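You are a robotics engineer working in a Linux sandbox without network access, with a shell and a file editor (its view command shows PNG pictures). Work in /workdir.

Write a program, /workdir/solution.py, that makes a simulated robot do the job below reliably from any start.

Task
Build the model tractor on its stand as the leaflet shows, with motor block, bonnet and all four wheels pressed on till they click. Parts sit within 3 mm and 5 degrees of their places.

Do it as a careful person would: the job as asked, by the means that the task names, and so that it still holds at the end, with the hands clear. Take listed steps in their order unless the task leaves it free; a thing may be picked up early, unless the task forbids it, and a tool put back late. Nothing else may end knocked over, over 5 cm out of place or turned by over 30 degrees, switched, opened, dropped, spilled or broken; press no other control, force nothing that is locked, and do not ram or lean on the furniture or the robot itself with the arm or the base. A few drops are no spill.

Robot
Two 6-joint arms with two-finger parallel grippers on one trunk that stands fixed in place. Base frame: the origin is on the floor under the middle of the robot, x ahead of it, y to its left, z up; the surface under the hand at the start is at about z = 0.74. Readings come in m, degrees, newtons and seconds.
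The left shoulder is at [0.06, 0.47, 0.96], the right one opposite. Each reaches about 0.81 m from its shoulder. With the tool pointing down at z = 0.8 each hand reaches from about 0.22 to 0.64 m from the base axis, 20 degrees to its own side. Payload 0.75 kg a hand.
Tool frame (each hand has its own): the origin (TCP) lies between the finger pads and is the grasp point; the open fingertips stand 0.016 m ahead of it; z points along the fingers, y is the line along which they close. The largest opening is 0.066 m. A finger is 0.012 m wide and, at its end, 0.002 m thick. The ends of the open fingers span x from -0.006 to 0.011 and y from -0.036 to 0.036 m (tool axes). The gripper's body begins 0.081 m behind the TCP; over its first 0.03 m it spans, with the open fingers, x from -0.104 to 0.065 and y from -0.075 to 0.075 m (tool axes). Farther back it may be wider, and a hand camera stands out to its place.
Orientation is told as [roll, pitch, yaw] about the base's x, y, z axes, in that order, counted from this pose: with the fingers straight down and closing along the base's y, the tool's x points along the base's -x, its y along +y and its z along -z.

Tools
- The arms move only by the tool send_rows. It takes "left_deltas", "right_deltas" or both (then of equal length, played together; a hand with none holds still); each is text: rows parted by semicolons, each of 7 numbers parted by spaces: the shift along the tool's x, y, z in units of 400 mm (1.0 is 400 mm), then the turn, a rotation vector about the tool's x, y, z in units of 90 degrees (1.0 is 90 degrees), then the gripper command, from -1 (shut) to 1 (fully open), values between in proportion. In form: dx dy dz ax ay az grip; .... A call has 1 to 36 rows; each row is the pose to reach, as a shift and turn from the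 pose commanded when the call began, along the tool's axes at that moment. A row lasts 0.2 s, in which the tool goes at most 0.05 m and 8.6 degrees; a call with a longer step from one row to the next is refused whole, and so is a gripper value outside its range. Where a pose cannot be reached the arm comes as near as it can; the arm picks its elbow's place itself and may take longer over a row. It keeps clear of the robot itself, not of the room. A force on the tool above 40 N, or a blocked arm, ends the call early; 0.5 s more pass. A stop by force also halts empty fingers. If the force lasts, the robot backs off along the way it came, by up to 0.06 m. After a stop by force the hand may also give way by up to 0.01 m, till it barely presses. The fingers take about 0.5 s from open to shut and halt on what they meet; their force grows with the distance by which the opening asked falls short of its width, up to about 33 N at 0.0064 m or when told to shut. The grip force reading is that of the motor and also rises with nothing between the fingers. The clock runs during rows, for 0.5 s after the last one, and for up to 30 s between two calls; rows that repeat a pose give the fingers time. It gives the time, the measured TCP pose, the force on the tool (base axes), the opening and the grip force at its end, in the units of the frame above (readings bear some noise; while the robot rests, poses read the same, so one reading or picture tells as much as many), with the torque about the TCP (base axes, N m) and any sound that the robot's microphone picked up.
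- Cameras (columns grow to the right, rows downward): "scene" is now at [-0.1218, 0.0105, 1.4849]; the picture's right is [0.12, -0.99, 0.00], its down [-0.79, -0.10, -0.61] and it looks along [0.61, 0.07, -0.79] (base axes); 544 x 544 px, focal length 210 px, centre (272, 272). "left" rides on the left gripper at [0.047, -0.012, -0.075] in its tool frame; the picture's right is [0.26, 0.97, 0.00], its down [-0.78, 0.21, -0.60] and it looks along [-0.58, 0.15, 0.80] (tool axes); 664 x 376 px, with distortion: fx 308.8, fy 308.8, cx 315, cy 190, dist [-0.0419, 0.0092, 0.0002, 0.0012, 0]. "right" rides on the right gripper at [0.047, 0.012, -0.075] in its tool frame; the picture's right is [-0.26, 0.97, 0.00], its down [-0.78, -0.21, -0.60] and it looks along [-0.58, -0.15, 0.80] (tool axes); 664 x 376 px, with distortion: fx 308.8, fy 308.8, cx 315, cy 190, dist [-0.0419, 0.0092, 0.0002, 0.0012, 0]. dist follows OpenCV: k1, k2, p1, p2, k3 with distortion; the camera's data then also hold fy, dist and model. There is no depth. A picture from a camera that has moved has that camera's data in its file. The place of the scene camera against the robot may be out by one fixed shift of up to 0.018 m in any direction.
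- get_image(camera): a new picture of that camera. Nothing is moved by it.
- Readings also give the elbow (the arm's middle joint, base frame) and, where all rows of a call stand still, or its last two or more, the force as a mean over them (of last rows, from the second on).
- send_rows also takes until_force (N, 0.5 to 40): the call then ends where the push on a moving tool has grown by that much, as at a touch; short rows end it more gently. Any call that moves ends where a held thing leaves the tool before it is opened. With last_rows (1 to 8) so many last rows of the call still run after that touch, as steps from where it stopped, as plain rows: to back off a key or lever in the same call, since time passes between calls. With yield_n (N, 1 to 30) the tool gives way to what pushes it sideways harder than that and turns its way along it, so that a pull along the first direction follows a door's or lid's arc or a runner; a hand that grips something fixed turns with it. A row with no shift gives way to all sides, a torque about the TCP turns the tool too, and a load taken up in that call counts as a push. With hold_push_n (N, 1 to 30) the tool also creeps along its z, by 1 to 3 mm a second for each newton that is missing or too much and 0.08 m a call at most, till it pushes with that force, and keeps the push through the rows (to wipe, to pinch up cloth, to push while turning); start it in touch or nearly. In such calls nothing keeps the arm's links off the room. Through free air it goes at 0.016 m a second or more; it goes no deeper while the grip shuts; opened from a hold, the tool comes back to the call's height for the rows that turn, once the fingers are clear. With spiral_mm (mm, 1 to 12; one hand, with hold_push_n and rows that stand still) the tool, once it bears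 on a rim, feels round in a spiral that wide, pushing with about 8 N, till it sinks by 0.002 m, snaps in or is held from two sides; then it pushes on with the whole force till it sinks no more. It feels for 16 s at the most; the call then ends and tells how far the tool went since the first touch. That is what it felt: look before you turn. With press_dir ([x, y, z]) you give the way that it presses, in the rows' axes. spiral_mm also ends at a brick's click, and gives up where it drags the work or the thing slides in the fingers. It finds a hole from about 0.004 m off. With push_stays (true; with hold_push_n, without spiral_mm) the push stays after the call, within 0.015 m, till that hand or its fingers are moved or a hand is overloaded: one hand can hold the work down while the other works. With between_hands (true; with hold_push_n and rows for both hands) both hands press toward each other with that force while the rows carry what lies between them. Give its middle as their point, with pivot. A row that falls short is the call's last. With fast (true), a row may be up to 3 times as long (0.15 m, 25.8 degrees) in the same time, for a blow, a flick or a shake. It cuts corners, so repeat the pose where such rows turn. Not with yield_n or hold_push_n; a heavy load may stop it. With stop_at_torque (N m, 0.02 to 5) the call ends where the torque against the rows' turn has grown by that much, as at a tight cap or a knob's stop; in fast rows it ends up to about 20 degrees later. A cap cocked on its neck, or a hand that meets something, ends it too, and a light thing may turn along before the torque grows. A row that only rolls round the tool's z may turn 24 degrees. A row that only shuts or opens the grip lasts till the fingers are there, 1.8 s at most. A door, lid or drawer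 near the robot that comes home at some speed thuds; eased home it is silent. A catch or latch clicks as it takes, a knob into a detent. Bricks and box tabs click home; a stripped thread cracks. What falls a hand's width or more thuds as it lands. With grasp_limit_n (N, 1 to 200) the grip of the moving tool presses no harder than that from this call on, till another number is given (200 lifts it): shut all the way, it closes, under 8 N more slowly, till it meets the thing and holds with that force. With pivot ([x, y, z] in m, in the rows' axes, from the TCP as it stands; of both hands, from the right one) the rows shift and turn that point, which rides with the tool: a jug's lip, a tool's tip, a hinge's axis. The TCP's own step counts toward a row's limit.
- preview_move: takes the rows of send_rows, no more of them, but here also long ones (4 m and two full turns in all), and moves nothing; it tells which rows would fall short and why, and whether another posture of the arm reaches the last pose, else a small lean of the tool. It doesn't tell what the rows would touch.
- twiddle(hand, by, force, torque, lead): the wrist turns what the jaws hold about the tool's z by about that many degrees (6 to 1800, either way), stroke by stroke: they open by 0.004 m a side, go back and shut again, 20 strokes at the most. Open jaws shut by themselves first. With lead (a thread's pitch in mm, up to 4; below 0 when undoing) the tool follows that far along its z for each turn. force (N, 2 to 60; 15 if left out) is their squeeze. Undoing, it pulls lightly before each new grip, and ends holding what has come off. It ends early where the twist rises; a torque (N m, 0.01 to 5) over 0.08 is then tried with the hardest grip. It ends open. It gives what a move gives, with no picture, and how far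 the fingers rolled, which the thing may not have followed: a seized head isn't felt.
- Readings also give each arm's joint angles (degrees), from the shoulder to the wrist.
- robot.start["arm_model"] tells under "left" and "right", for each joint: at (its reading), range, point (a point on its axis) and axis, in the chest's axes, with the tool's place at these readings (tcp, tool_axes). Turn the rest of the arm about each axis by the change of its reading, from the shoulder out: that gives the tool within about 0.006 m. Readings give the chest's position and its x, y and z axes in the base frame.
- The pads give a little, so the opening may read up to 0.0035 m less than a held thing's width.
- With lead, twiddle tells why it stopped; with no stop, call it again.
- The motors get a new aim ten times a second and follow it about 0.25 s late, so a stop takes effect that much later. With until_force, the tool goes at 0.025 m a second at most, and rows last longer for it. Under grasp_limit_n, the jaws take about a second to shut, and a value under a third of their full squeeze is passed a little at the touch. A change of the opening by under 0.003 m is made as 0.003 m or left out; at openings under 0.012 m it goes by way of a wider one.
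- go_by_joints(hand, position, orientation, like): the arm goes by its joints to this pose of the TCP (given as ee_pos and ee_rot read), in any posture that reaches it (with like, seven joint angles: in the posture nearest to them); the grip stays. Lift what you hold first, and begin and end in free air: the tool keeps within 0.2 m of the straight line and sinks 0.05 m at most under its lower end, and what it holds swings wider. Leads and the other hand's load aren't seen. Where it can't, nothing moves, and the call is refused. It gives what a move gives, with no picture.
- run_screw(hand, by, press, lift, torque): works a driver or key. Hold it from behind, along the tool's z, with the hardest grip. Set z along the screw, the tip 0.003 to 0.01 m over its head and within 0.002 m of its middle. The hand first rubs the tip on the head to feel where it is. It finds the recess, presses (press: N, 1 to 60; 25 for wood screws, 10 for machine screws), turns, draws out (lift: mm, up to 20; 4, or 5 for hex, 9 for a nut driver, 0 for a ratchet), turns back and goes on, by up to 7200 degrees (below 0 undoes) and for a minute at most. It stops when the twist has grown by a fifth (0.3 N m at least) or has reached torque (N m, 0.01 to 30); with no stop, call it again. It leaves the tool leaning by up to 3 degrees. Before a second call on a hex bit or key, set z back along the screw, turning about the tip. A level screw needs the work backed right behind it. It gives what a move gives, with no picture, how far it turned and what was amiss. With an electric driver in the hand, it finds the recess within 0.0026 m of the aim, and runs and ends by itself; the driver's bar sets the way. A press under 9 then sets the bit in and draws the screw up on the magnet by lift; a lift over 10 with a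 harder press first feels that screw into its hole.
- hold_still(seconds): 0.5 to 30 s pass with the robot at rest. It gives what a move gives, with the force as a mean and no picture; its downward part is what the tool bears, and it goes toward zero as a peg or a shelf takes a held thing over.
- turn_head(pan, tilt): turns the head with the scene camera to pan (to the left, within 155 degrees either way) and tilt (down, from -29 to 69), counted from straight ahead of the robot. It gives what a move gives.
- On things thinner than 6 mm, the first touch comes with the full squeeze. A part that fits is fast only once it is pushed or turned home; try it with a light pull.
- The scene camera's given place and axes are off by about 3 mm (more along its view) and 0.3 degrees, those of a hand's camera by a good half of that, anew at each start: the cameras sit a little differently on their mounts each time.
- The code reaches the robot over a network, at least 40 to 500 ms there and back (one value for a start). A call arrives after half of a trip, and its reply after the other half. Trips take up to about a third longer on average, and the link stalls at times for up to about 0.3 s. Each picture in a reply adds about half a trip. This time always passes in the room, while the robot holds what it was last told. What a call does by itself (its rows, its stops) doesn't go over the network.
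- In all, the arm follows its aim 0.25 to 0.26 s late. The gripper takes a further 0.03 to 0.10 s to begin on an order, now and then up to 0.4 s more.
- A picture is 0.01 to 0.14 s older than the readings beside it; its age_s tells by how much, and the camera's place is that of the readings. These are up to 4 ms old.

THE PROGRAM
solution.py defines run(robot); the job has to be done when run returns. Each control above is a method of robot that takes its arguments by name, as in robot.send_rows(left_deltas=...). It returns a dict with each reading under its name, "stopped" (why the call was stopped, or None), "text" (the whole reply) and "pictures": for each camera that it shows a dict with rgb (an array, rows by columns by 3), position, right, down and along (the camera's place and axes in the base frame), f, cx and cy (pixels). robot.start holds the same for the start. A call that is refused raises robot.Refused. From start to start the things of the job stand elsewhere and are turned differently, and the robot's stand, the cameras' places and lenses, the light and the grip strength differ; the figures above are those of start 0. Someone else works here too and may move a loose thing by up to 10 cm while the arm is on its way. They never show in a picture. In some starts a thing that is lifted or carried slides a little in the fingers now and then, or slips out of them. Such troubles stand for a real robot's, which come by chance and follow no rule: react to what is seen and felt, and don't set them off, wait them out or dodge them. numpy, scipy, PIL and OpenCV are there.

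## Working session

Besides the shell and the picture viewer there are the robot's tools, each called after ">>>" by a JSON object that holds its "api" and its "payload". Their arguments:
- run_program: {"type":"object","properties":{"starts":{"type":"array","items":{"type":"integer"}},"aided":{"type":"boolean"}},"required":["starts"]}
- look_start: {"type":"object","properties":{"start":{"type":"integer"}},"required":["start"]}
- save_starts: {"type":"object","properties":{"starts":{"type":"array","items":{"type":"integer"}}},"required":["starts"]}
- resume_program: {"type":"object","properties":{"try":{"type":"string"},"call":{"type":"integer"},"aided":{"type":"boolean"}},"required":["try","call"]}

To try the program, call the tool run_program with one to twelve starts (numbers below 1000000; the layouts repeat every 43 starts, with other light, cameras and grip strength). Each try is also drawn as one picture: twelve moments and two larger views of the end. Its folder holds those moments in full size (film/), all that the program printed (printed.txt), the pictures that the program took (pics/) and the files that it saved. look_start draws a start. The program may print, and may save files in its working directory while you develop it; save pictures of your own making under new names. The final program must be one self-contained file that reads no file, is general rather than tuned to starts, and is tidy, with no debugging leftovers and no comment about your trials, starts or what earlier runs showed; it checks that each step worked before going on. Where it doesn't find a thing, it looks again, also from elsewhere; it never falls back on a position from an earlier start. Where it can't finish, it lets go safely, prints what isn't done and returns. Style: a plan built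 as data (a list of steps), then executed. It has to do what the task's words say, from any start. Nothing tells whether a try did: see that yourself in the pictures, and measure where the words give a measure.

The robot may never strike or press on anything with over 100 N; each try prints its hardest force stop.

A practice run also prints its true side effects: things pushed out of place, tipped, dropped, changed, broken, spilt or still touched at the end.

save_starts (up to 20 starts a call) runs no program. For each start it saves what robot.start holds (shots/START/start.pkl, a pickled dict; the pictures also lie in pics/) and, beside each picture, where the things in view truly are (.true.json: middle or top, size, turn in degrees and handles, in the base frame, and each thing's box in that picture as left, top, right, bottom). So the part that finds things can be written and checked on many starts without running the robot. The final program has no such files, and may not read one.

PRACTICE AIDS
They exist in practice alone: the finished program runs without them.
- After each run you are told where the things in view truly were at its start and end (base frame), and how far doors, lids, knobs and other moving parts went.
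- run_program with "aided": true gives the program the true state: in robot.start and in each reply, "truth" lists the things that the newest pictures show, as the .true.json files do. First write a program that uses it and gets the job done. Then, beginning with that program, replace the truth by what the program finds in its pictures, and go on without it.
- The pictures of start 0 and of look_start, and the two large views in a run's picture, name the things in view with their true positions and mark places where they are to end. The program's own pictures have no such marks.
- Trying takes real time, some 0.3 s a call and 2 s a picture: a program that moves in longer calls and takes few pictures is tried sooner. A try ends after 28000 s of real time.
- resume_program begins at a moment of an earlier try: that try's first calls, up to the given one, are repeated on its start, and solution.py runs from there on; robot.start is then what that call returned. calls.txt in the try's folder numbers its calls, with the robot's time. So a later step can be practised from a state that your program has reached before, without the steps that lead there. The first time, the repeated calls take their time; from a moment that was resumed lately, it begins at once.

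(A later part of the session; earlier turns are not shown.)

```bash
cd /workdir && cat src/f_kit.py src/g_space.py src/h_ways.py
```

```text
# ---------------------------------------------------------------- the parts and how they can be held


FINGERTIP = np.array([3.0, 0, 16.4])
PAD = FINGERTIP - list(itertools.product((-3, 0, 3), [0], range(3, 13)))


@dataclass(eq=False)
class Grasp:
    """The tool's pose in the part's axes, the width that the fingers meet, and how much is to be said against it."""
    tool: np.ndarray
    width: float
    cost: float


@dataclass(eq=False)
class Kind:
    """grips: (middle, closing axis, width, cost). turns: how many turns about its z leave the part looking the same."""
    name: str
    model: Model
    grips: list
    turns: int = 1
    travel: float = 8.0
    clicks: bool = False

    @cached_property
    def likenesses(self):
        return np.array([turn(Z, 360 * count / self.turns) for count in range(self.turns)])

    @cached_property
    def grasps(self):
        grasps, shell = [], self.model.shell
        for (middle, axis, width, cost), side, degrees, (depth, shallow) in itertools.product(
                self.grips, SIDES, range(0, 360, 15), ((5.0, 0), (0.0, 5), (-5.0, 15))):
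            along = apply(turn(axis, degrees), X if axis is Z else Z)
            tool = pose(np.array([np.cross(side * axis, along), side * axis, along]).T, middle) @ shift(*Z * depth - FINGERTIP)
            if max(self.model.distance(apply(tool, PAD + Y * pad * width / 2)).min() for pad in SIDES) > 2.3:
                continue
            body, closed, opened = apply(inverse(tool), shell), hand_model(width), hand_model(min(WIDEST, width + 8))
            if all(closed.distance(body + X * aside).min() > -1.2 for aside in (2, -2)) and all(
                    opened.distance(body + Z * back).min() > 1.5 for back in (10, 22)):
                grasps.append(Grasp(tool, width, cost + shallow))
        return grasps

    @cached_property
    def centre_of_mass(self):
        axes = [np.linspace(low, high, 25) for low, high in zip(self.model.extremes.min(0), self.model.extremes.max(0))]
        grid = np.array(np.meshgrid(*axes)).reshape(3, -1).T
        return grid[self.model.distance(grid) < 0].mean(0)

    @cached_property
    def rests(self):
        """The turns in which the part can lie on a table, each with the angle by which it may be tipped."""
        ways = unit(np.array([[np.cos(t), np.sin(t)] for t in np.radians(np.arange(0, 360, 5))]))
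        rests = []
        for down in np.vstack([np.eye(3), -np.eye(3), self.model.hull.equations[:, :3]]):
            lying = swing(down, -Z)
            points = apply(lying, self.model.extremes - self.centre_of_mass)
            rise = points[:, 2] - points[:, 2].min()
            margin = (points[rise < 0.4, :2] @ ways.T).max(0).min()
            rests.append((lying, np.degrees(np.arctan2(margin, -points[:, 2].min()))))
        distinct = []
        for lying, tipping in sorted(rests, key=lambda rest: -rest[1] - 3 * (abs(rest[0][2, :3]).max() > 0.9999)):
            if tipping > 4.5 and all(angle(lying[2, :3], (known @ like)[2, :3]) > 25
                                   for known, _ in distinct for like in self.likenesses):
                distinct.append((lying, tipping))
        return distinct

    @cached_property
    def flips(self):
        """The turns about its middle after which the part fills much the same space and may be mistaken for itself."""
        body = self.model.shell[::5]
        turns = [shift(*self.centre_of_mass) @ pose(turned) @ shift(*-self.centre_of_mass)
                 for turned in Rotation.create_group('O').as_matrix()]
        return self.unlike([flip for flip in turns if np.mean(self.model.distance(apply(flip, body)) > 3) < 0.25], 10)

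    def unlike(self, poses, degrees):
        """Leaves out each pose that is turned like an earlier one."""
        kept, limit = [], 1 + 2 * np.cos(np.radians(degrees))
        for where in poses:
            likes = (where @ self.likenesses)[:, :3, :3]
            if all((likes * other[:3, :3]).sum((1, 2)).max() < limit for other in kept):
                kept.append(where)
        return kept

    def standing(self, turned, x, y, floor):
        """The pose with that turn in which the part's middle is over x, y and it touches the floor."""
        middle = apply(turned, self.model.middle)
        return shift(x - middle[0], y - middle[1], floor - apply(turned, self.model.extremes)[:, 2].min()) @ turned


ROUND = 24

CHASSIS = Kind('chassis', Model(chassis()), [((-19, 0, 72), Y, 30, 0), ((14, 0, 60), Y, 26, 0)])
MOTOR = Kind('motor block', Model(motor()), [((2, 0, 15), Y, 27, 0), ((0, 0, 14), X, 58, 15), ((0, 0, 15), Z, 30, 0)], clicks=True)
GRILLE = Kind('grille', Model(grille()), [((0, 0, 24), X, 16, 0), ((0, 0, 15), X, 16, 3), ((-4, 0, 12), Y, 30, 10), ((0, 0, 15), Z, 30, 0)])
DASH = Kind('dash', Model(dash()), [((0, 0, 19), Y, 30, 0), ((0, 0, 18), X, 20, 3)])
BONNET = Kind('bonnet', Model(bonnet()), [((-5, 0, 7), Y, 33, 0), ((0, 0, 7), Z, 14, 0)], clicks=True)
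REAR_WHEEL = Kind('rear wheel', Model(rear_wheel()), [((29, 0, 10.5), Z, 21, 0)], ROUND, 17.2, True)
FRONT_WHEEL = Kind('front wheel', Model(front_wheel()), [((0, 0, 6.5), Y, 48, 0), ((14, 0, 6.5), Z, 13, 10)], ROUND, 11.3, True)
BALLAST = Kind('ballast', Model(ballast()), [((0, 0, 11), Y, 34, 0), ((0, 0, 11), X, 18, 0), ((0, 0, 9), Z, 18, 0)], 2)
SEAT = Kind('seat', Model(seat()), [((-2, 0, 16), Y, 30, 0), ((0, 0, 14), X, 27, 20)])
MUDGUARD = Kind('mudguard', Model(mudguard()), [((0, -2, 10), X, 28, 0), ((0, 16, 26), X, 56, 15), ((0, 16, 32), Y, 18, 15)])
ROLL_BAR = Kind('roll bar', Model(roll_bar()), [((0, 0, 58), Y, 49, 0), ((0, 0, 6), Y, 38, 0), ((0, 0, 6), X, 10, 0)], 2)
STEERING_WHEEL = Kind('steering wheel', Model(steering_wheel()), [((0, 0, 15), Y, 33, 0)], ROUND)
AIR_CLEANER = Kind('air cleaner', Model(air_cleaner()), [((0, 0, 17), Y, 16, 0)], ROUND)
EXHAUST = Kind('exhaust', Model(exhaust()), [((0, 0, 20), Y, 12, 0)], ROUND)
EASIEST_FIRST = [REAR_WHEEL, FRONT_WHEEL, BONNET, MUDGUARD, DASH, BALLAST, AIR_CLEANER, SEAT, MOTOR, ROLL_BAR, STEERING_WHEEL,
                 GRILLE, EXHAUST]


class Thing(Frame):
    """The chassis or one part."""

    def __init__(self, belief, kind):
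        super().__init__(belief, None, np.eye(4), spread(1, 1))
        self.kind, self.model, self.found, self.fitted = kind, kind.model, False, False
        self.held_gap = 0.0

    @property
    def middle(self):
        return apply(self.pose, self.model.middle)

    @property
    def level(self):
        """The base's axes at the thing's middle."""
        return shift(*self.middle)


# ---------------------------------------------------------------- free space

DOWN = pose(np.diag([-1.0, 1, -1]))
CELL = 3.0
CELLS = np.dstack(np.meshgrid(np.arange(160, 760, CELL), np.arange(-540, 540, CELL), indexing='ij'))


def cell_of(points):
    index = np.clip(np.rint((points[..., :2] - CELLS[0, 0]) / CELL), 0, np.array(CELLS.shape[:2]) - 1).astype(int)
    return index[..., 0], index[..., 1]


def pointing(azimuth, lean=0.0, roll=0.0):
    """The tool's turn: down, leaning toward the azimuth, then rolled about its own z."""
    return turn(Z, azimuth) @ turn(Y, -lean) @ DOWN @ turn(Z, roll)


def bearing(arm, point):
    return np.degrees(np.arctan2(*(point - arm.shoulder)[1::-1]))


class Space:
    """What a hand and its load must keep clear of: a cloud of points, a height for each cell and a far limit."""

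    def __init__(self, clouds, floor, far):
        self.points, self.floor, self.far = np.vstack([np.zeros((0, 3))] + clouds), floor, far

    def room(self, model, where):
        """How far the model is from touching anything, up to 15 mm."""
        corners = apply(where, model.corners)
        low, high = corners.min(0) - 15, corners.max(0) + 15
        near = self.points[((self.points > low) & (self.points < high)).all(1)]
        beyond = np.maximum(self.far - corners[:, 0] + 0.58 * (corners[:, 2] - TABLE), corners[:, 2] - 1080)
        return min(model.distance(apply(inverse(where), near)).min(initial=15), beyond.min(),
                   (corners[:, 2] - self.floor[cell_of(corners)]).min())

    def route(self, arm, goal, bodies):
        """Joint angles that lead to the goal, over the things if need be. bodies: (model, pose in the tool)."""
        def room(tool):
            return min(self.room(model, tool @ offset) for model, offset in bodies)

        def raised(tool, height):
            for inward in (0, 20, 45, 80):
                above = moved(tool, Z * max(0, height - tool[2, 3]) + unit((arm.shoulder - tool[:3, 3]) * [1, 1, 0]) * inward)
                if arm.reaches(above):
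                    return above
            return tool

        start = arm.pose
        ends = room(start), room(goal)
        low = min(start[2, 3], goal[2, 3])
        best = -np.inf, None
        for height in (low, max(start[2, 3], goal[2, 3], low + 40), 910, 960, 1010, 1060):
            corners = [arm.joints] + [arm.angles(tool) for tool in (raised(start, height), raised(goal, height), goal)]
            spare = np.inf
            for a, b in zip(corners, corners[1:]):
                for joints in np.linspace(a, b, 2 + int(abs(b - a).max() / 0.06))[1:]:
                    tool = arm.tool(joints)
                    wanted = min(12, *(end - 1 + 0.1 * apart(tool, at)[0] for end, at in zip(ends, (start, goal))))
                    spare = min(spare, room(tool) - wanted)
                    if spare < best[0]:
                        break
            best = max(best, (spare, corners[1:]), key=lambda option: option[0])
            if spare >= 0:
                break
        return best[1] if best[0] > -4 else None


# ---------------------------------------------------------------- choosing how to take a part to its place

REGRASP = 45.0


def strain(arm, tools, upright=0.006):
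    """What is to be said against each of these tool poses; infinite where the arm cannot work there."""
    lean = np.degrees(np.arccos(np.clip(-tools[..., 2, 2], -1, 1)))
    spare = np.min([arm.spare(near) for near in (tools, tools @ shift(z=-30), shift(z=30) @ tools)], axis=0)
    return np.where((spare > 0) & (lean < 76), upright * lean ** 2 + 0.5 * np.clip(20 - spare, 0, None), np.inf)


@dataclass
class Hold:
    """An arm's tool pose on a part that stands at some pose."""
    cost: float
    arm: Arm = None
    where: np.ndarray = None
    tool: np.ndarray = None
    width: float = 0.0


NO_HOLD = Hold(np.inf)


class Planner:
    """Finds the cheapest chain of grasps, with stops on the table between them if need be."""

    def __init__(self, arms, kind, goals, stops, space):
        """goals: the poses at which the part may end. stops: gives (pose, cost) for places to set it down."""
        self.arms, self.kind, self.goals, self.space, self.find_stops = arms, kind, goals, space, stops
        self.rooms = {}
        self.tools = np.array([grasp.tool for grasp in kind.grasps])
        self.costs = np.array([grasp.cost for grasp in kind.grasps])
        self.finish = np.array([[self.to_goal(arm, grasp).cost for grasp in kind.grasps] for arm in arms])

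    def hold(self, arm, where, grasp, fitting=False):
        """The best way to have this grasp on the part at this pose."""
        wheres = where @ self.kind.likenesses
        costs = strain(arm, wheres @ grasp.tool, 0.03 if fitting else 0.006)
        hand = hand_model(min(WIDEST, grasp.width + (4 if fitting else 8)))
        for index in np.argsort(costs)[:min(6, (costs < 130).sum())]:
            tool, room = wheres[index] @ grasp.tool, 15.0
            for near in (tool, tool @ shift(z=-22), moved(tool, where[:3, 2] * 14 if fitting else Z * 14)):
                room = room if room < 0.5 else min(room, self.room(hand, near))
            if room >= 0.5:
                return Hold(costs[index] + 4 * max(0, 4 - room), arm, wheres[index], tool, grasp.width)
        return NO_HOLD

    def room(self, hand, tool):
        key = hand, tool.tobytes()
        if key not in self.rooms:
            self.rooms[key] = self.space.room(hand, tool)
        return self.rooms[key]

    def to_goal(self, arm, grasp):
        return min((self.hold(arm, goal, grasp, True) for goal in self.goals), key=lambda hold: hold.cost)

    def rough(self, where):
        """For each arm and grasp, the cost at this pose with only the table in the way."""
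        tools = (where @ self.kind.likenesses)[:, None] @ self.tools
        floor = apply(where, self.kind.model.extremes)[:, 2].min()
        usable = tools[..., 2, 2] < -0.3
        for index, grasp in enumerate(self.kind.grasps):
            lowest = (tools[:, index, 2, :3] @ hand_model(min(WIDEST, grasp.width + 8)).extremes.T).min(1)
            usable[:, index] &= lowest + tools[:, index, 2, 3] > floor + 1.5
        costs = np.full((len(self.arms), *usable.shape), np.inf, np.float32)
        costs[:, usable] = [strain(arm, tools[usable]) for arm in self.arms]
        return costs.min(1)

    @cached_property
    def stops(self):
        """The poses for a stop, what each grasp costs at each, and what it costs to go on from each."""
        wheres, extra = zip(*self.find_stops())
        costs = np.array([self.rough(where) for where in wheres])
        onward = self.finish
        for _ in range(3):
            values = (costs + self.costs + onward).min((1, 2)) + extra + REGRASP
            onward = np.minimum(self.finish, (costs + values[:, None, None]).min(0))
        return wheres, values, onward

    def cheapest_pick(self, where, onward):
        bounds = self.rough(where) + self.costs + onward
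        best = NO_HOLD
        for flat in np.argsort(bounds, axis=None):
            side, index = np.unravel_index(flat, bounds.shape)
            if bounds[side, index] >= best.cost:
                break
            hold = self.hold(self.arms[side], where, self.kind.grasps[index])
            if hold.cost + self.costs[index] + onward[side, index] < best.cost:
                best = replace(hold, cost=hold.cost + self.costs[index] + onward[side, index])
        return best

    def pick(self, where):
        direct = self.cheapest_pick(where, self.finish)
        return direct if direct.cost < 1.4 * REGRASP else self.cheapest_pick(where, self.stops[2])

    def stop(self, arm, grasp):
        """Where best to set down a part that is held by this grasp."""
        wheres, values, onward = self.stops
        bounds = values + strain(arm, np.array(wheres)[:, None] @ self.kind.likenesses @ grasp.tool).min(1)
        best = NO_HOLD
        for index in np.argsort(bounds)[:200]:
            if bounds[index] >= best.cost - 10:
                break
            hold = self.hold(arm, wheres[index], grasp)
            if hold.cost < np.inf:
                cost = hold.cost + max(values[index], self.cheapest_pick(hold.where, onward).cost + REGRASP)
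                best = replace(hold, cost=cost) if cost < best.cost else best
        return best
```

```bash
cd /workdir && cat src/i_skills.py src/k_plan.py
```

```text
# ---------------------------------------------------------------- looking and moving


class Trouble(Exception):
    """A step cannot be done as things stand."""


class Bench:
    """The robot at the table: what it knows of the things, and how it looks at them and moves among them."""

    def __init__(self, robot, kinds):
        self.rig = Rig(robot)
        self.belief, self.arms = self.rig.belief, self.rig.arms
        self.chassis = Thing(self.belief, CHASSIS)
        self.parts = [Thing(self.belief, kind) for kind in kinds]
        self.ground, self.floor, self.far = Ground(), np.full(CELLS.shape[:2], TABLE + 100), 640.0

    @property
    def things(self):
        """All that is known to stand somewhere; fitted parts count as part of the chassis."""
        return [thing for thing in (self.chassis, *self.parts) if thing.found and not thing.fitted]

    def load(self, arm):
        return next((thing for thing in self.things if thing.parent is arm), None)

    def space(self, without, hand=None, far=0.0):
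        clouds = [apply(thing.pose, thing.model.shell) for thing in self.things if thing is not without]
        if hand:
            clouds.append(apply(hand.pose, hand_model(WIDEST).shell[::3]))
        return Space(clouds, self.floor, max(far, self.far))

    def move(self, arm, path, pace, **options):
        """Moves through tool poses. True if the motion was stopped."""
        stopped = self.rig.follow(arm, [arm.angles(tool) for tool in path], pace, **options)
        self.check_load(arm)
        return stopped

    def check_load(self, arm):
        load = self.load(arm)
        if load and arm.gap < load.held_gap - 7:
            load.hand_to(None)
            load.found = False
            raise Trouble(f'the {load.kind.name} slipped out of the fingers')

    def travel(self, arm, goal):
        self.rig.resync(arm)
        load = self.load(arm)
        bodies = [(hand_model(round(max(arm.gap, arm.opening))), np.eye(4))] + ([(load.model, load.local)] if load else [])
        far = max(arm.pose[0, 3], goal[0, 3]) + 40
        path = self.space(load, self.rig.other(arm), far).route(arm, goal, bodies)
        if path is None:
            raise Trouble('there is no free way for the hand')
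        arm.trim = np.zeros(6)
        if self.move(arm, [arm.tool(joints) for joints in path], 30.0 if load else 42.0):
            raise Trouble('the hand met something on its way')

    def park(self, arm):
        home = shift(300, arm.side * 360, 1020) @ pointing(-arm.side * 20)
        if apart(arm.pose, home)[0] > 40:
            self.travel(arm, home)

    def viewpoint(self, arm, point, distance, azimuth=0.0, lean=0.0, roll=0.0):
        """A free tool pose, as near as may be to the one asked for, that shows the point between the fingertips."""
        eye = arm.camera.local[:3, 3]
        sight = unit(np.array([0, 0, 15.0]) - eye)
        space = self.space(self.load(arm), self.rig.other(arm), point[0] + 20)
        options = itertools.product((0, 12, 24, 36, 48), (1, 0.5, 0), (0, 30, 70, 120))
        for more_lean, share, farther in sorted(options, key=lambda o: o[0] + (1 - o[1]) * 25 + o[2] * 0.4):
            turned = pointing(bearing(arm, point) + azimuth * share, lean + more_lean, roll * share)
            tool = shift(*point) @ turned @ shift(*-(eye + sight * (distance + farther)))
            if arm.reaches(tool) and space.room(hand_model(WIDEST), tool) > 12:
                return tool
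        raise Trouble('no place to look from')

    def look(self, arm, point, distance, **direction):
        viewpoint = self.viewpoint(arm, np.array(point, float), distance, **direction)
        if arm.opening < WIDEST:
            self.rig.grip(arm, WIDEST)
        self.travel(arm, viewpoint)
        return self.rig.picture(arm)

    def measure(self, arm, picture, thing, jumps=(), spans=(8, 5, 3, 2, 2), least=0.25, others=(), start=None):
        """Fits the thing to the picture and, if enough of its edges are found, takes that in.
        jumps: other poses that it may have gone to unnoticed; one is believed if it fits clearly better."""
        expected, covariance, _ = self.belief.relation(arm.camera, thing)
        view = inverse(arm.camera.pose)
        others = [(other.model, view @ other.pose) for other in others]
        fit = fit_edges(picture, thing.model, expected, covariance, spans, start, others)
        if len(jumps):
            loose = thing.own(spread(4, 8), thing.level)
            rivals = [fit_edges(picture, thing.model, view @ jump, covariance + loose, spans, None, others) for jump in jumps]
            rival = max(rivals, key=lambda rival: rival.support * min(rival.edges, 0.8 * fit.edges + 10))
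            if rival.support > max(1.12 * fit.support + 0.02, least):
                thing.loosen(spread(4, 8), thing.level)
                fit = fit_edges(picture, thing.model, expected, covariance + loose, (3, 2), rival.in_camera, others)
        if fit.support < least:
            return False
        self.belief.absorb(arm.camera, thing, fit)
        picture.pose = arm.camera.pose
        return True

    def check_fingers(self, arm, picture):
        """Learns from the fingers' outline how the camera sits on the hand."""
        picture.blocked[:] = np.inf
        expected, covariance, _ = self.belief.relation(arm.camera, arm)
        fit = fit_edges(picture, finger_model(round(arm.gap, 1)), expected, covariance, (14, 10, 6, 3, 2))
        fit.information = fit.information * 0.3
        self.belief.absorb(arm.camera, arm, fit)
        self.rig.develop(arm, picture)

    def seek_chassis(self, arm, picture):
        """Finds the chassis on its blue plate in a picture, however it is turned."""
        grid = picture.grid(4)
        blue = likeness(picture.tones(cv2.blur(picture.rgb, (5, 5))[grid[..., 1], grid[..., 0]]), COLOUR_NAMES.index('blue'))
        points = picture.ground(grid[(blue > 0.3) & picture.shows(grid)].tolist() + [[0, 0]])
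        points = points[(points[:, 0] > 220) & (points[:, 0] < 680) & (abs(points[:, 1]) < 200)]
        if len(points) < 60:
            return False
        centre = self.chassis.pose[:3, 3] if self.chassis.found else np.median(points, axis=0)
        view = inverse(picture.pose)
        window = Window(picture, apply(view, centre + Z * 44), 190, 4.0)
        guesses = sorted((window.match(self.chassis.model, view @ shift(*centre) @ turn(Z, yaw)) for yaw in range(0, 360, 8)),
                         key=lambda guess: -guess[0])
        loose = spread(12, 5)
        fits = [fit_edges(picture, self.chassis.model, guess, loose, (14, 12, 10, 8, 6, 4, 3, 2)) for _, guess in guesses[:5]]
        best = max(fits, key=lambda fit: fit.support)
        if not self.chassis.found:
            where = picture.pose @ best.in_camera
            where = shift(*where[:2, 3], TABLE) @ turn(Z, heading(where))
            self.chassis.restart(None, where, spread((40, 40, 0.4), (0.05, 0.05, 10)), where)
        seen = best.edges > 200 and self.measure(arm, picture, self.chassis, (), (4, 3, 2, 2), 0.3, start=best.in_camera)
        self.chassis.found |= seen
        return seen

    def calibrate(self, arm):
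        """Finds the chassis and, by seeing it from several sides, the arm's own errors."""
        self.park(self.rig.other(arm))
        for point in ((450, 0), (380, 0), (520, 0), (450, 60), (450, -60)):
            picture = self.look(arm, self.chassis.middle if self.chassis.found else (*point, 770), 290, azimuth=arm.side * 20)
            self.check_fingers(arm, picture)
            if self.seek_chassis(arm, picture):
                break
        else:
            raise Trouble('the chassis is not to be seen')
        for azimuth, lean, roll in ((0, 0, 0), (0, 10, 50), (0, 10, -50), (arm.side * 40, 25, 0), (0, 20, -arm.side * 100)):
            picture = self.look(arm, self.chassis.middle, 200, azimuth=azimuth, lean=lean, roll=roll)
            if not self.measure(arm, picture, self.chassis, spans=(14, 10, 8, 5, 3, 2, 2), least=0.35):
                self.seek_chassis(arm, picture)

    def survey(self):
        """Looks over both sides of the table, maps it, and finds the parts that are still to be fitted."""
        pictures = []
        for arm in self.arms[::-1]:
            self.park(self.rig.other(arm))
            for x, y in ((370, 90), (470, 170), (610, 160), (600, 340), (460, 370), (310, 400), (300, 230)):
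                pictures.append(self.look(arm, (x, arm.side * y, BOARD), 270).without(self.things))
                self.ground.add(pictures[-1])
        self.floor, self.far = self.ground.heights(), self.ground.front + 385
        for part in sorted(self.parts, key=lambda part: EASIEST_FIRST.index(part.kind)):
            if not part.found and self.spot(part, pictures):
                for picture in pictures:
                    picture.block(part.model, part.pose)

    def spot(self, part, pictures, near=None):
        """Seeks a part anywhere in these pictures."""
        sightings = []
        for point in candidates(pictures, part.kind, self.ground.front, 9):
            search = Search(pictures, part.kind, point)
            if search.pictures and (near is None or np.linalg.norm((point - near)[:2]) < 160):
                sightings = ranked(sightings + [search.refined(search.guesses(2))])
                if sightings[0].support > 0.36:
                    break
        part.found = bool(sightings) and sightings[0].support > 0.2
        if part.found:
            part.restart(None, sightings[0].pose, spread(4, 6), sightings[0].pose)
        return part.found

    def nearer_arm(self, point):
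        return min(self.arms, key=lambda arm: np.linalg.norm(arm.shoulder - point))

    def inspect(self, part):
        """Makes sure from two close pictures how a part lies. False if it is not where it was last seen."""
        arm, point = self.nearer_arm(part.middle), part.middle
        self.park(self.rig.other(arm))
        others = [thing for thing in self.things if thing is not part]
        distance = 135 + part.model.reach
        pictures = [self.look(arm, point, distance, azimuth=azimuth, lean=lean).without(others)
                    for azimuth, lean in ((arm.side * 40, 18), (-arm.side * 25, 3))]
        search = Search(pictures, part.kind, point)
        if len(search.pictures) < 2:
            return False
        best = search.right_way_round(search.refined([Sighting(0, part.pose), *search.guesses(5)]))[0]
        if best.support < 0.22:
            return False
        part.restart(arm.camera, inverse(arm.camera.pose) @ best.pose, spread(1.2, 1.5), best.pose @ shift(*part.model.middle))
        part.hand_to(None)
        self.measure(arm, pictures[-1], part, spans=(3, 2, 2), least=0.2)
        self.settle(part)
        return True

    def settle(self, thing):
        """Takes in that a thing's lowest point touches the table or a board."""
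        foot = min(thing.model.extremes, key=lambda point: apply(thing.pose, point)[2])
        at, up = apply(thing.pose, foot), thing.pose[2, :3]
        levels = {min(BOARD, self.floor[cell_of(at + step * 9)]) for step in (X, -X, Y, -Y)}
        miss = min((level - at[2] for level in levels), key=abs)
        if abs(miss) < 6:
            self.belief.constrain(None, thing, [np.r_[up, np.cross(foot, up)]], [miss], [0.8])

    def locate(self, part):
        """Finds a part where it was, else round about, else anywhere on the table."""
        if part.found and self.inspect(part):
            return
        point, part.found = np.r_[part.middle[:2], BOARD], False
        if np.linalg.norm(point[:2]) > 100:
            arm = self.nearer_arm(point)
            self.park(self.rig.other(arm))
            pictures = [self.look(arm, point + step, 280).without(self.things) for step in 65 * np.array([X, Y, -X, -Y])]
            if self.spot(part, pictures, point) and self.inspect(part):
                return
        part.found = False
        self.survey()
        if not (part.found and self.inspect(part)):
            part.found = False
            raise Trouble(f'the {part.kind.name} is not to be seen')


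# ---------------------------------------------------------------- the plan


@dataclass
class Step:
    """One picture of the leaflet: a kind of part and its places in the tractor's axes."""
    kind: Kind
    places: list


def both_sides(x, y, z):
    return [shift(x, side * y, z) @ turn(X, -side * 90) for side in SIDES]


ON_DASH, ON_BONNET = shift(-20.0, 0, 80.2), shift(31.5, 0, 96.0)

PLAN = [
    Step(MOTOR, [shift(23.0, 0, 66.0)]),
    Step(GRILLE, [shift(64.3, 0, 66.0)]),
    Step(DASH, [ON_DASH]),
    Step(BONNET, [ON_BONNET]),
    Step(REAR_WHEEL, both_sides(-61.0, 37.3, 66.0)),
    Step(FRONT_WHEEL, both_sides(58.3, 34.3, 48.0)),
    Step(BALLAST, [shift(87.7, 0, 56.0)]),
    Step(SEAT, [shift(-60.6, 0, 80.2)]),
    Step(MUDGUARD, [shift(-61.0, 27.3, 80.2), shift(-61.0, -27.3, 80.2) @ turn(Z, 180)]),
    Step(ROLL_BAR, [shift(-86.3, 0, 80.2)]),
    Step(STEERING_WHEEL, [ON_DASH @ COLUMN]),
    Step(AIR_CLEANER, [ON_BONNET @ shift(-16.3, -4.6, 14)]),
    Step(EXHAUST, [ON_BONNET @ shift(18.7, 4.6, 14)]),
]
```

```bash
cd /workdir && cat src/j_build.py dev/x3.py
```

```text
# ---------------------------------------------------------------- handling the parts


def sideways(vector, way):
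    return np.linalg.norm(vector - way * (vector @ way))


class Builder(Bench):
    """Picks parts up, turns them over on the table where it must, and puts them on the tractor."""

    def align(self, arm, goal, back, point, tolerance):
        """Comes to a pose from a little way back, and corrects till the point in the tool is off by little."""
        way = unit(back)
        for attempt in range(3):
            self.move(arm, [moved(goal, back)] * 2 * bool(attempt) + [goal], 8.0)
            for _ in range(4):
                miss = apply(goal, point) - apply(arm.pose, point)
                turning = goal[:3, :3] @ log_rot(inverse(arm.pose) @ goal)
                if sideways(miss, way) < tolerance and abs(miss @ way) < 2 and np.linalg.norm(turning) < 0.03 * tolerance:
                    arm.anchor()
                    return True
                step = arm.fine_step(miss, turning, point, way, True)
                left = miss - arm.point_motion(point)[0] @ step
                if sideways(left, way) > tolerance or abs(left @ way) > 2:
                    break
                self.rig.command(arm, [arm.angles(arm.aim) + step], 8.0)
            arm.anchor()
        return False

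    def pick(self, part, hold):
        arm, grasp = hold.arm, inverse(part.pose) @ hold.tool
        self.park(self.rig.other(arm))
        space = self.space(part, far=part.middle[0] + 30)
        arm.opening = max((min(WIDEST, hold.width + more) for more in (20, 14, 8)),
                          key=lambda gap: min(4, space.room(hand_model(gap), hold.tool)))
        self.travel(arm, hold.tool @ shift(z=-30))
        part.loosen(spread((1, 1, 0.2), (0.3, 0.3, 1)), part.level)
        if not self.measure(arm, self.rig.picture(arm), part, least=0.2):
            raise Trouble(f'the {part.kind.name} is no longer where it was')
        goal = part.pose @ grasp
        self.align(arm, goal @ shift(z=-14), -goal[:3, 2] * 16, FINGERTIP, 1.0)
        self.move(arm, [goal], 5.0)
        if np.linalg.norm(arm.pose[:3, 3] - goal[:3, 3]) > 5:
            self.move(arm, [goal @ shift(z=-30)], 10.0)
            raise Trouble(f'the fingers did not get round the {part.kind.name}')
        self.rig.grip(arm, 0)
        if not -6 < arm.gap - hold.width < 4:
            self.let_go(arm, part)
            raise Trouble(f'the fingers did not close on the {part.kind.name} as they should')
        self.take_over(arm, part, grasp)

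    def lift(self, arm):
        self.move(arm, [moved(arm.pose, Z * 30)], 8.0)
        self.watch_load(arm)

    def take_over(self, arm, part, grasp):
        """The fingers have centred the part and squared it with their pads."""
        part.hand_to(arm)
        part.held_gap = arm.gap
        part.loosen(spread((0.6, 4, 0.6), (5, 2, 5)), arm.pose @ shift(*FINGERTIP))
        contact = grasp @ shift(*FINGERTIP)
        misses = -untwist(shift(*-FINGERTIP) @ part.local @ contact)
        self.belief.constrain(arm, part, adjoint(inverse(contact))[[1, 3, 5]], misses[[1, 3, 5]], (0.5, 0.04, 0.025))

    def watch_load(self, arm, picture=None):
        """Sees how the part sits in the fingers now, even if it has slid."""
        part, picture = self.load(arm), picture or self.rig.picture(arm)
        tips = arm.pose @ shift(*FINGERTIP)
        part.loosen(spread((0.4, 0.1, 0.4), (0.3, 1.5, 0.3)), tips)
        slides = [tips @ shift(x, 0, z) @ turn(Y, degrees) @ inverse(tips) @ part.pose
                  for x, z, degrees in ((0, 0, 0), (4, 0, 0), (-4, 0, 0), (0, 5, 0), (0, 0, 14), (0, 0, -14))]
        return self.measure(arm, picture, part, slides, least=0.18)

    def let_go(self, arm, part):
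        """Opens as far as there is room, and draws the fingers back."""
        if part.parent is arm:
            part.hand_to(None)
        space, tool = self.space(part, far=part.middle[0] + 30), arm.pose
        self.rig.grip(arm, max((min(WIDEST, round(arm.gap) + more) for more in (16, 11, 7, 4)),
                               key=lambda gap: min(1.5, space.room(hand_model(gap), tool))))
        self.move(arm, [tool @ shift(z=-32)], 8.0)

    def put(self, part, hold):
        arm = hold.arm
        self.park(self.rig.other(arm))
        self.travel(arm, moved(hold.where @ inverse(part.local), Z * 25))
        self.watch_load(arm)
        goal = hold.where @ inverse(part.local)
        self.align(arm, moved(goal, Z * 7), Z * 18, FINGERTIP, 2.0)
        self.move(arm, [moved(goal, -Z * 2.5)], 3.0)
        self.let_go(arm, part)
        part.loosen(spread(1.5, 3), part.level)

    def stops_for(self, part):
        """Poses on plain ground, well away from everything, in which the part would rest safely."""
        clear = np.ones(CELLS.shape[:2], np.uint8)
        clear[cell_of(self.space(part).points)] = 0
        level, clear = self.ground.level_room(), cv2.distanceTransform(clear, cv2.DIST_L2, 5) * CELL
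        worth = np.minimum(level - 0.8 * part.model.reach, 15) + np.minimum(clear - part.model.reach, 45)
        worth[(level < 0.8 * part.model.reach + 4) | (clear < part.model.reach + 12) | (abs(CELLS[..., 1]) > 400)
              | (abs(CELLS[..., 0] - self.ground.front - 200) > 145)] = 0
        for _ in range(12):
            cell = np.unravel_index(worth.argmax(), worth.shape)
            if worth[cell] <= 0:
                break
            for lying, tipping in part.kind.rests:
                for turned in part.kind.unlike([turn(Z, yaw) @ lying for yaw in range(0, 360, 20)] if tipping > 8.5 else [], 7):
                    yield part.kind.standing(turned, *CELLS[cell], self.floor[cell]), 250 / tipping + (60 - worth[cell]) / 3
            worth[np.linalg.norm(CELLS - CELLS[cell], axis=2) < 80] = 0

    def planner(self, part, goals, stops):
        return Planner(self.arms, part.kind, goals, stops, self.space(part, far=part.middle[0] + 30))

    def held_by(self, part, width):
        return Grasp(inverse(part.local), width, 0.0)

    def fetch(self, part, place):
        """Gets the part into a hand so that it can be put on its place, and gives that hold."""
        for _ in range(4):
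            self.locate(part)
            planner = self.planner(part, [self.chassis.pose @ place], lambda: self.stops_for(part))
            hold = planner.pick(part.pose)
            if hold.arm is None:
                raise Trouble(f'there is no way to take the {part.kind.name}')
            self.pick(part, hold)
            self.lift(hold.arm)
            grasp = self.held_by(part, hold.width)
            last = planner.to_goal(hold.arm, grasp)
            if last.arm:
                return last
            stop = planner.stop(hold.arm, grasp)
            self.put(part, stop if stop.arm else replace(hold, where=hold.tool @ part.local))
        raise Trouble(f'the {part.kind.name} could not be brought into a usable grip')

    def watch_chassis(self, arm, picture, part):
        self.chassis.loosen(spread((0.2, 0.2, 0), (0, 0, 0.1)), self.chassis.pose)
        return self.measure(arm, picture.without([part]), self.chassis, spans=(10, 6, 4, 3, 2, 2))

    def watch_fitting(self, arm, part):
        """Measures the held part against the chassis, from its own hand and from the other one."""
        picture = self.rig.picture(arm)
        seen = self.watch_load(arm, picture), self.watch_chassis(arm, picture, part)
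        witness = self.rig.other(arm)
        picture = self.rig.picture(witness)
        return seen + (self.watch_chassis(witness, picture, part),
                       self.measure(witness, picture, part, spans=(5, 3, 2, 2), others=[self.chassis]))

    def push(self, arm, force, point, wiggle=0.0):
        """Pushes with this force from where the hand is, circling meanwhile by wiggle mm. True if something clicked."""
        order, way = arm.orders_for([arm.joints])[0] + arm.sag(force, point), unit(force)
        orders = [order]
        if wiggle:
            for phase in np.linspace(0, 4 * np.pi, 17)[1:]:
                step = swing(Z, way)[:3, :2] @ [np.cos(phase), np.sin(phase)] * wiggle * min(1, phase / (2 * np.pi) + 0.2)
                orders.append(order + arm.fine_step(step, np.zeros(3), point, way, False))
        self.rig.command(arm, orders + [order], 5.0)
        self.check_load(arm)
        return 'click' in self.rig.reply['text']

    def insert(self, part, hold):
        arm, kind = hold.arm, part.kind
        place, way = inverse(self.chassis.pose) @ hold.where, hold.where[:3, 2]

        def tool_at(height):
            return self.chassis.pose @ place @ shift(z=height) @ inverse(part.local)

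        def offset():
            return inverse(self.chassis.pose @ place) @ part.pose

        self.travel(arm, tool_at(kind.travel + 16))
        witness = self.rig.other(arm)
        self.travel(witness, self.viewpoint(witness, hold.where[:3, 3] + way * 15, 190, lean=28))
        self.watch_fitting(arm, part)
        self.align(arm, tool_at(kind.travel + 3), way * 13, part.local[:3, 3], 0.6)
        self.watch_fitting(arm, part)
        self.align(arm, tool_at(kind.travel + 3), way * 13, part.local[:3, 3], 0.35)
        self.push_home(arm, part, tool_at, offset)
        self.let_go(arm, part)
        part.hand_to(self.chassis)
        return place

    def press(self, part, place, point):
        """Presses on a point of a part with the shut fingertips. True if it clicked."""
        where = self.chassis.pose @ place
        way, spot, best = where[:3, 2], apply(where, point), NO_HOLD
        space = self.space(part, far=spot[0] + 60)
        own = Space([apply(part.pose, part.model.shell)], self.floor, 1000)
        for arm, lean, azimuth, roll in itertools.product(self.arms, (0, 12, 24, 45, 60), range(0, 360, 30), range(0, 360, 45)):
            tool = shift(*spot) @ pointing(azimuth, lean, roll) @ shift(*-FINGERTIP)
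            cost = strain(arm, tool, 0.002) + 0.01 * angle(-tool[:3, 2], way) ** 2
            if cost < min(best.cost, 60) and min(space.room(hand_model(0), tool), own.room(hand_model(0), moved(tool, way * 14)) + 1) > 4:
                best = Hold(cost, arm, where, tool)
        arm = best.arm
        self.park(self.rig.other(arm))
        out = (inverse(where) @ part.pose)[2, 3]
        self.travel(arm, moved(best.tool, way * (out + 22)))
        self.rig.grip(arm, 0)
        self.align(arm, moved(best.tool, way * (out + 5)), way * 15, FINGERTIP, 1.0)
        self.move(arm, [best.tool], 3.0)
        clicked = self.press_on(arm, way, lambda: (apply(arm.pose, FINGERTIP) - spot) @ way)
        self.move(arm, [moved(best.tool, way * 25)], 8.0)
        return clicked

    def attach(self, part, place):
        part.fitted = True
        self.chassis.model = Model(self.chassis.model.solids + [solid.at(place) for solid in part.model.solids])
Builder.spot=quick_spot
def clicked(b): return 'click' in b.rig.reply['text']
def push_home(self,arm,part,tool_at,offset):
    k=part.kind; way=(tool_at(1)-tool_at(0))[:3,3]; pt=part.local[:3,3]
    def tell(*h): o=offset(); say('  push',*h,o[:3,3].round(1),np.degrees(log_rot(o)).round(1),'F',arm.force,'gap',arm.gap); return o[2,3]
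    h=tell('start'); self.move(arm,[moved(arm.pose,-way*(h-k.travel+5))],2.0); h=tell('down')
    for w in(1.5,3,4.5):
        if h<k.travel-3.2: break
        self.push(arm,-way*4,pt,w); h=tell('wiggle',w)
    if h<k.travel-3.2:
        self.move(arm,[moved(arm.pose,-way*(h+1))],2.0); h=tell('seat')
        for f in([4,8,12,16,20,25,30] if k.clicks and k is not REAR_WHEEL else [4]):
            if clicked(self): break
            self.push(arm,-way*f,pt); h=tell('force',f)
        self.was_click=clicked(self)
        if h>2.5: self.push(arm,-way*5,pt,2); h=tell('wiggle2')
    self.move(arm,[arm.pose],3.0)
    self.watch_fitting(arm,part); h=tell('seen')
    if h>k.travel-3: raise Trouble('not engaged')
Builder.push_home=push_home
def press_on(self,arm,way,height):
    for f in(4,8,12,16,20,25,30):
        c=self.push(arm,-way*f,FINGERTIP); say('  press',f,height(),'F',arm.force)
        if c: return True
    return False
Builder.press_on=press_on
_inspect=Builder.inspect
def inspect(self,part):
    r=_inspect(self,part)
    if r and part.kind in(REAR_WHEEL,FRONT_WHEEL) and part.pose[1,2]*part.middle[1]<0:
        m=shift(*part.model.middle); w=part.pose@m@turn(X,180)@inverse(m); part.restart(None,w,spread(1.5,1.5),w@m); say('flipped')
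    return r
Builder.inspect=inspect
def ident(b,arm):
    base=arm.orders_for([arm.joints])[0]+arm.sag(-Z*8,FINGERTIP); rows=[]
    for j,d in enumerate(np.radians([1.5,.8,1,2.5,1.2,2.5])):
        for m in(1,2,0,-1,-2,0) if j!=1 else (1,2,3,0):
            b.rig.command(arm,[base+np.eye(6)[j]*d*m],8.0); r=b.rig.reply
            rows.append((j,m,arm.angles(arm.aim)-arm.read,arm.read,np.r_[arm.force,r[arm.name+'_wrist_torque']]))
    LOG['ident']=(arm.name,rows); b.move(arm,[arm.pose],5.0)
def move_stand(b,test):
    c=b.chassis; goal=moved(c.pose,X*(max(345,b.ground.front+85)-c.pose[0,3]))
    pl=b.planner(c,[goal],lambda:[]); hold=pl.cheapest_pick(c.pose,pl.finish); say(brief(hold)); arm=hold.arm
    b.pick(c,hold)
    if test: ident(b,arm)
    for _ in range(12):
        miss=(goal-c.pose)[:3,3]*[1,1,0]; d=np.linalg.norm(miss)
        if d<6: break
        want=moved(goal@inverse(c.local),-miss+unit(miss)*min(d,25))
        st=b.rig.command(arm,[arm.orders_for([arm.angles(want)])[0]+arm.sag(unit(miss)*10+Z*5,FINGERTIP)],8.0)
        say('drag',c.pose[:3,3],heading(c.pose),arm.force,arm.pose[:3,3]-want[:3,3])
    b.move(arm,[arm.pose],5.0); b.let_go(arm,c)
    w=shift(*c.pose[:2,3],TABLE)@turn(Z,heading(c.pose)); c.restart(None,w,spread((4,4,.4),(.05,.05,2)),w)
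    for arm in b.arms:
        b.park(b.rig.other(arm))
        b.measure(arm,b.look(arm,c.middle,200),c,spans=(14,10,8,5,3,2,2))
def one(b,robot,step,place):
    goal=b.chassis.pose@place
    part=min((p for p in b.parts if p.kind is step.kind and not p.fitted),key=lambda p:np.linalg.norm(p.middle-goal[:3,3]))
    hold=b.fetch(part,place); say('GOAL',brief(hold)); checkpoint((b,part,hold),'fetched '+part.kind.name); b.was_click=False
    place=b.insert(part,hold)
    def look():
        part.loosen(spread((.3,.3,2),(2,2,1)),part.pose)
        for arm in (hold.arm,b.rig.other(hold.arm)):
            pic=b.rig.picture(arm); b.watch_chassis(arm,pic,part); b.measure(arm,pic,part,others=[b.chassis],least=.15)
        o=inverse(place)@part.local; say('RESULT',part.kind.name,o[:3,3],np.degrees(log_rot(o)),'truth',[(apply(inverse(shift(*C[:2],740)@turn(Z,y-90)),c).round(1),t) for c,_,t in truth_of(robot,part.kind) for C,y,_ in truth_of(robot,CHASSIS)],'model',apply(place,part.model.middle))
    look()
    if part.kind.clicks and not b.was_click:
        b.press(part,place,{MOTOR:(0,0,30),BONNET:(-4,0,14),REAR_WHEEL:(0,0,21),FRONT_WHEEL:(0,0,13)}[part.kind]); look()
    b.attach(part,place)
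@guarded
def run(robot):
    b=Builder(robot,[s.kind for s in PLAN for _ in s.places])
    for arm in b.arms: b.calibrate(arm)
    b.survey(); checkpoint(b,'surveyed')
    move_stand(b,abs(b.chassis.pose[1,3]+15)<10); checkpoint(b,'moved')
    for step in PLAN:
        for place in step.places:
            try: one(b,robot,step,place)
            except Trouble as e:
                say('TROUBLE',step.kind.name,e)
                for arm in b.arms:
                    p=b.load(arm)
                    if p:
                        b.move(arm,[moved(arm.pose,Z*25)],8.0)
                        stop=b.planner(p,[b.chassis.pose@place],lambda:b.stops_for(p)).stop(arm,b.held_by(p,round(p.held_gap)))
                        b.put(p,stop)
    for arm in b.arms: b.park(arm)
```

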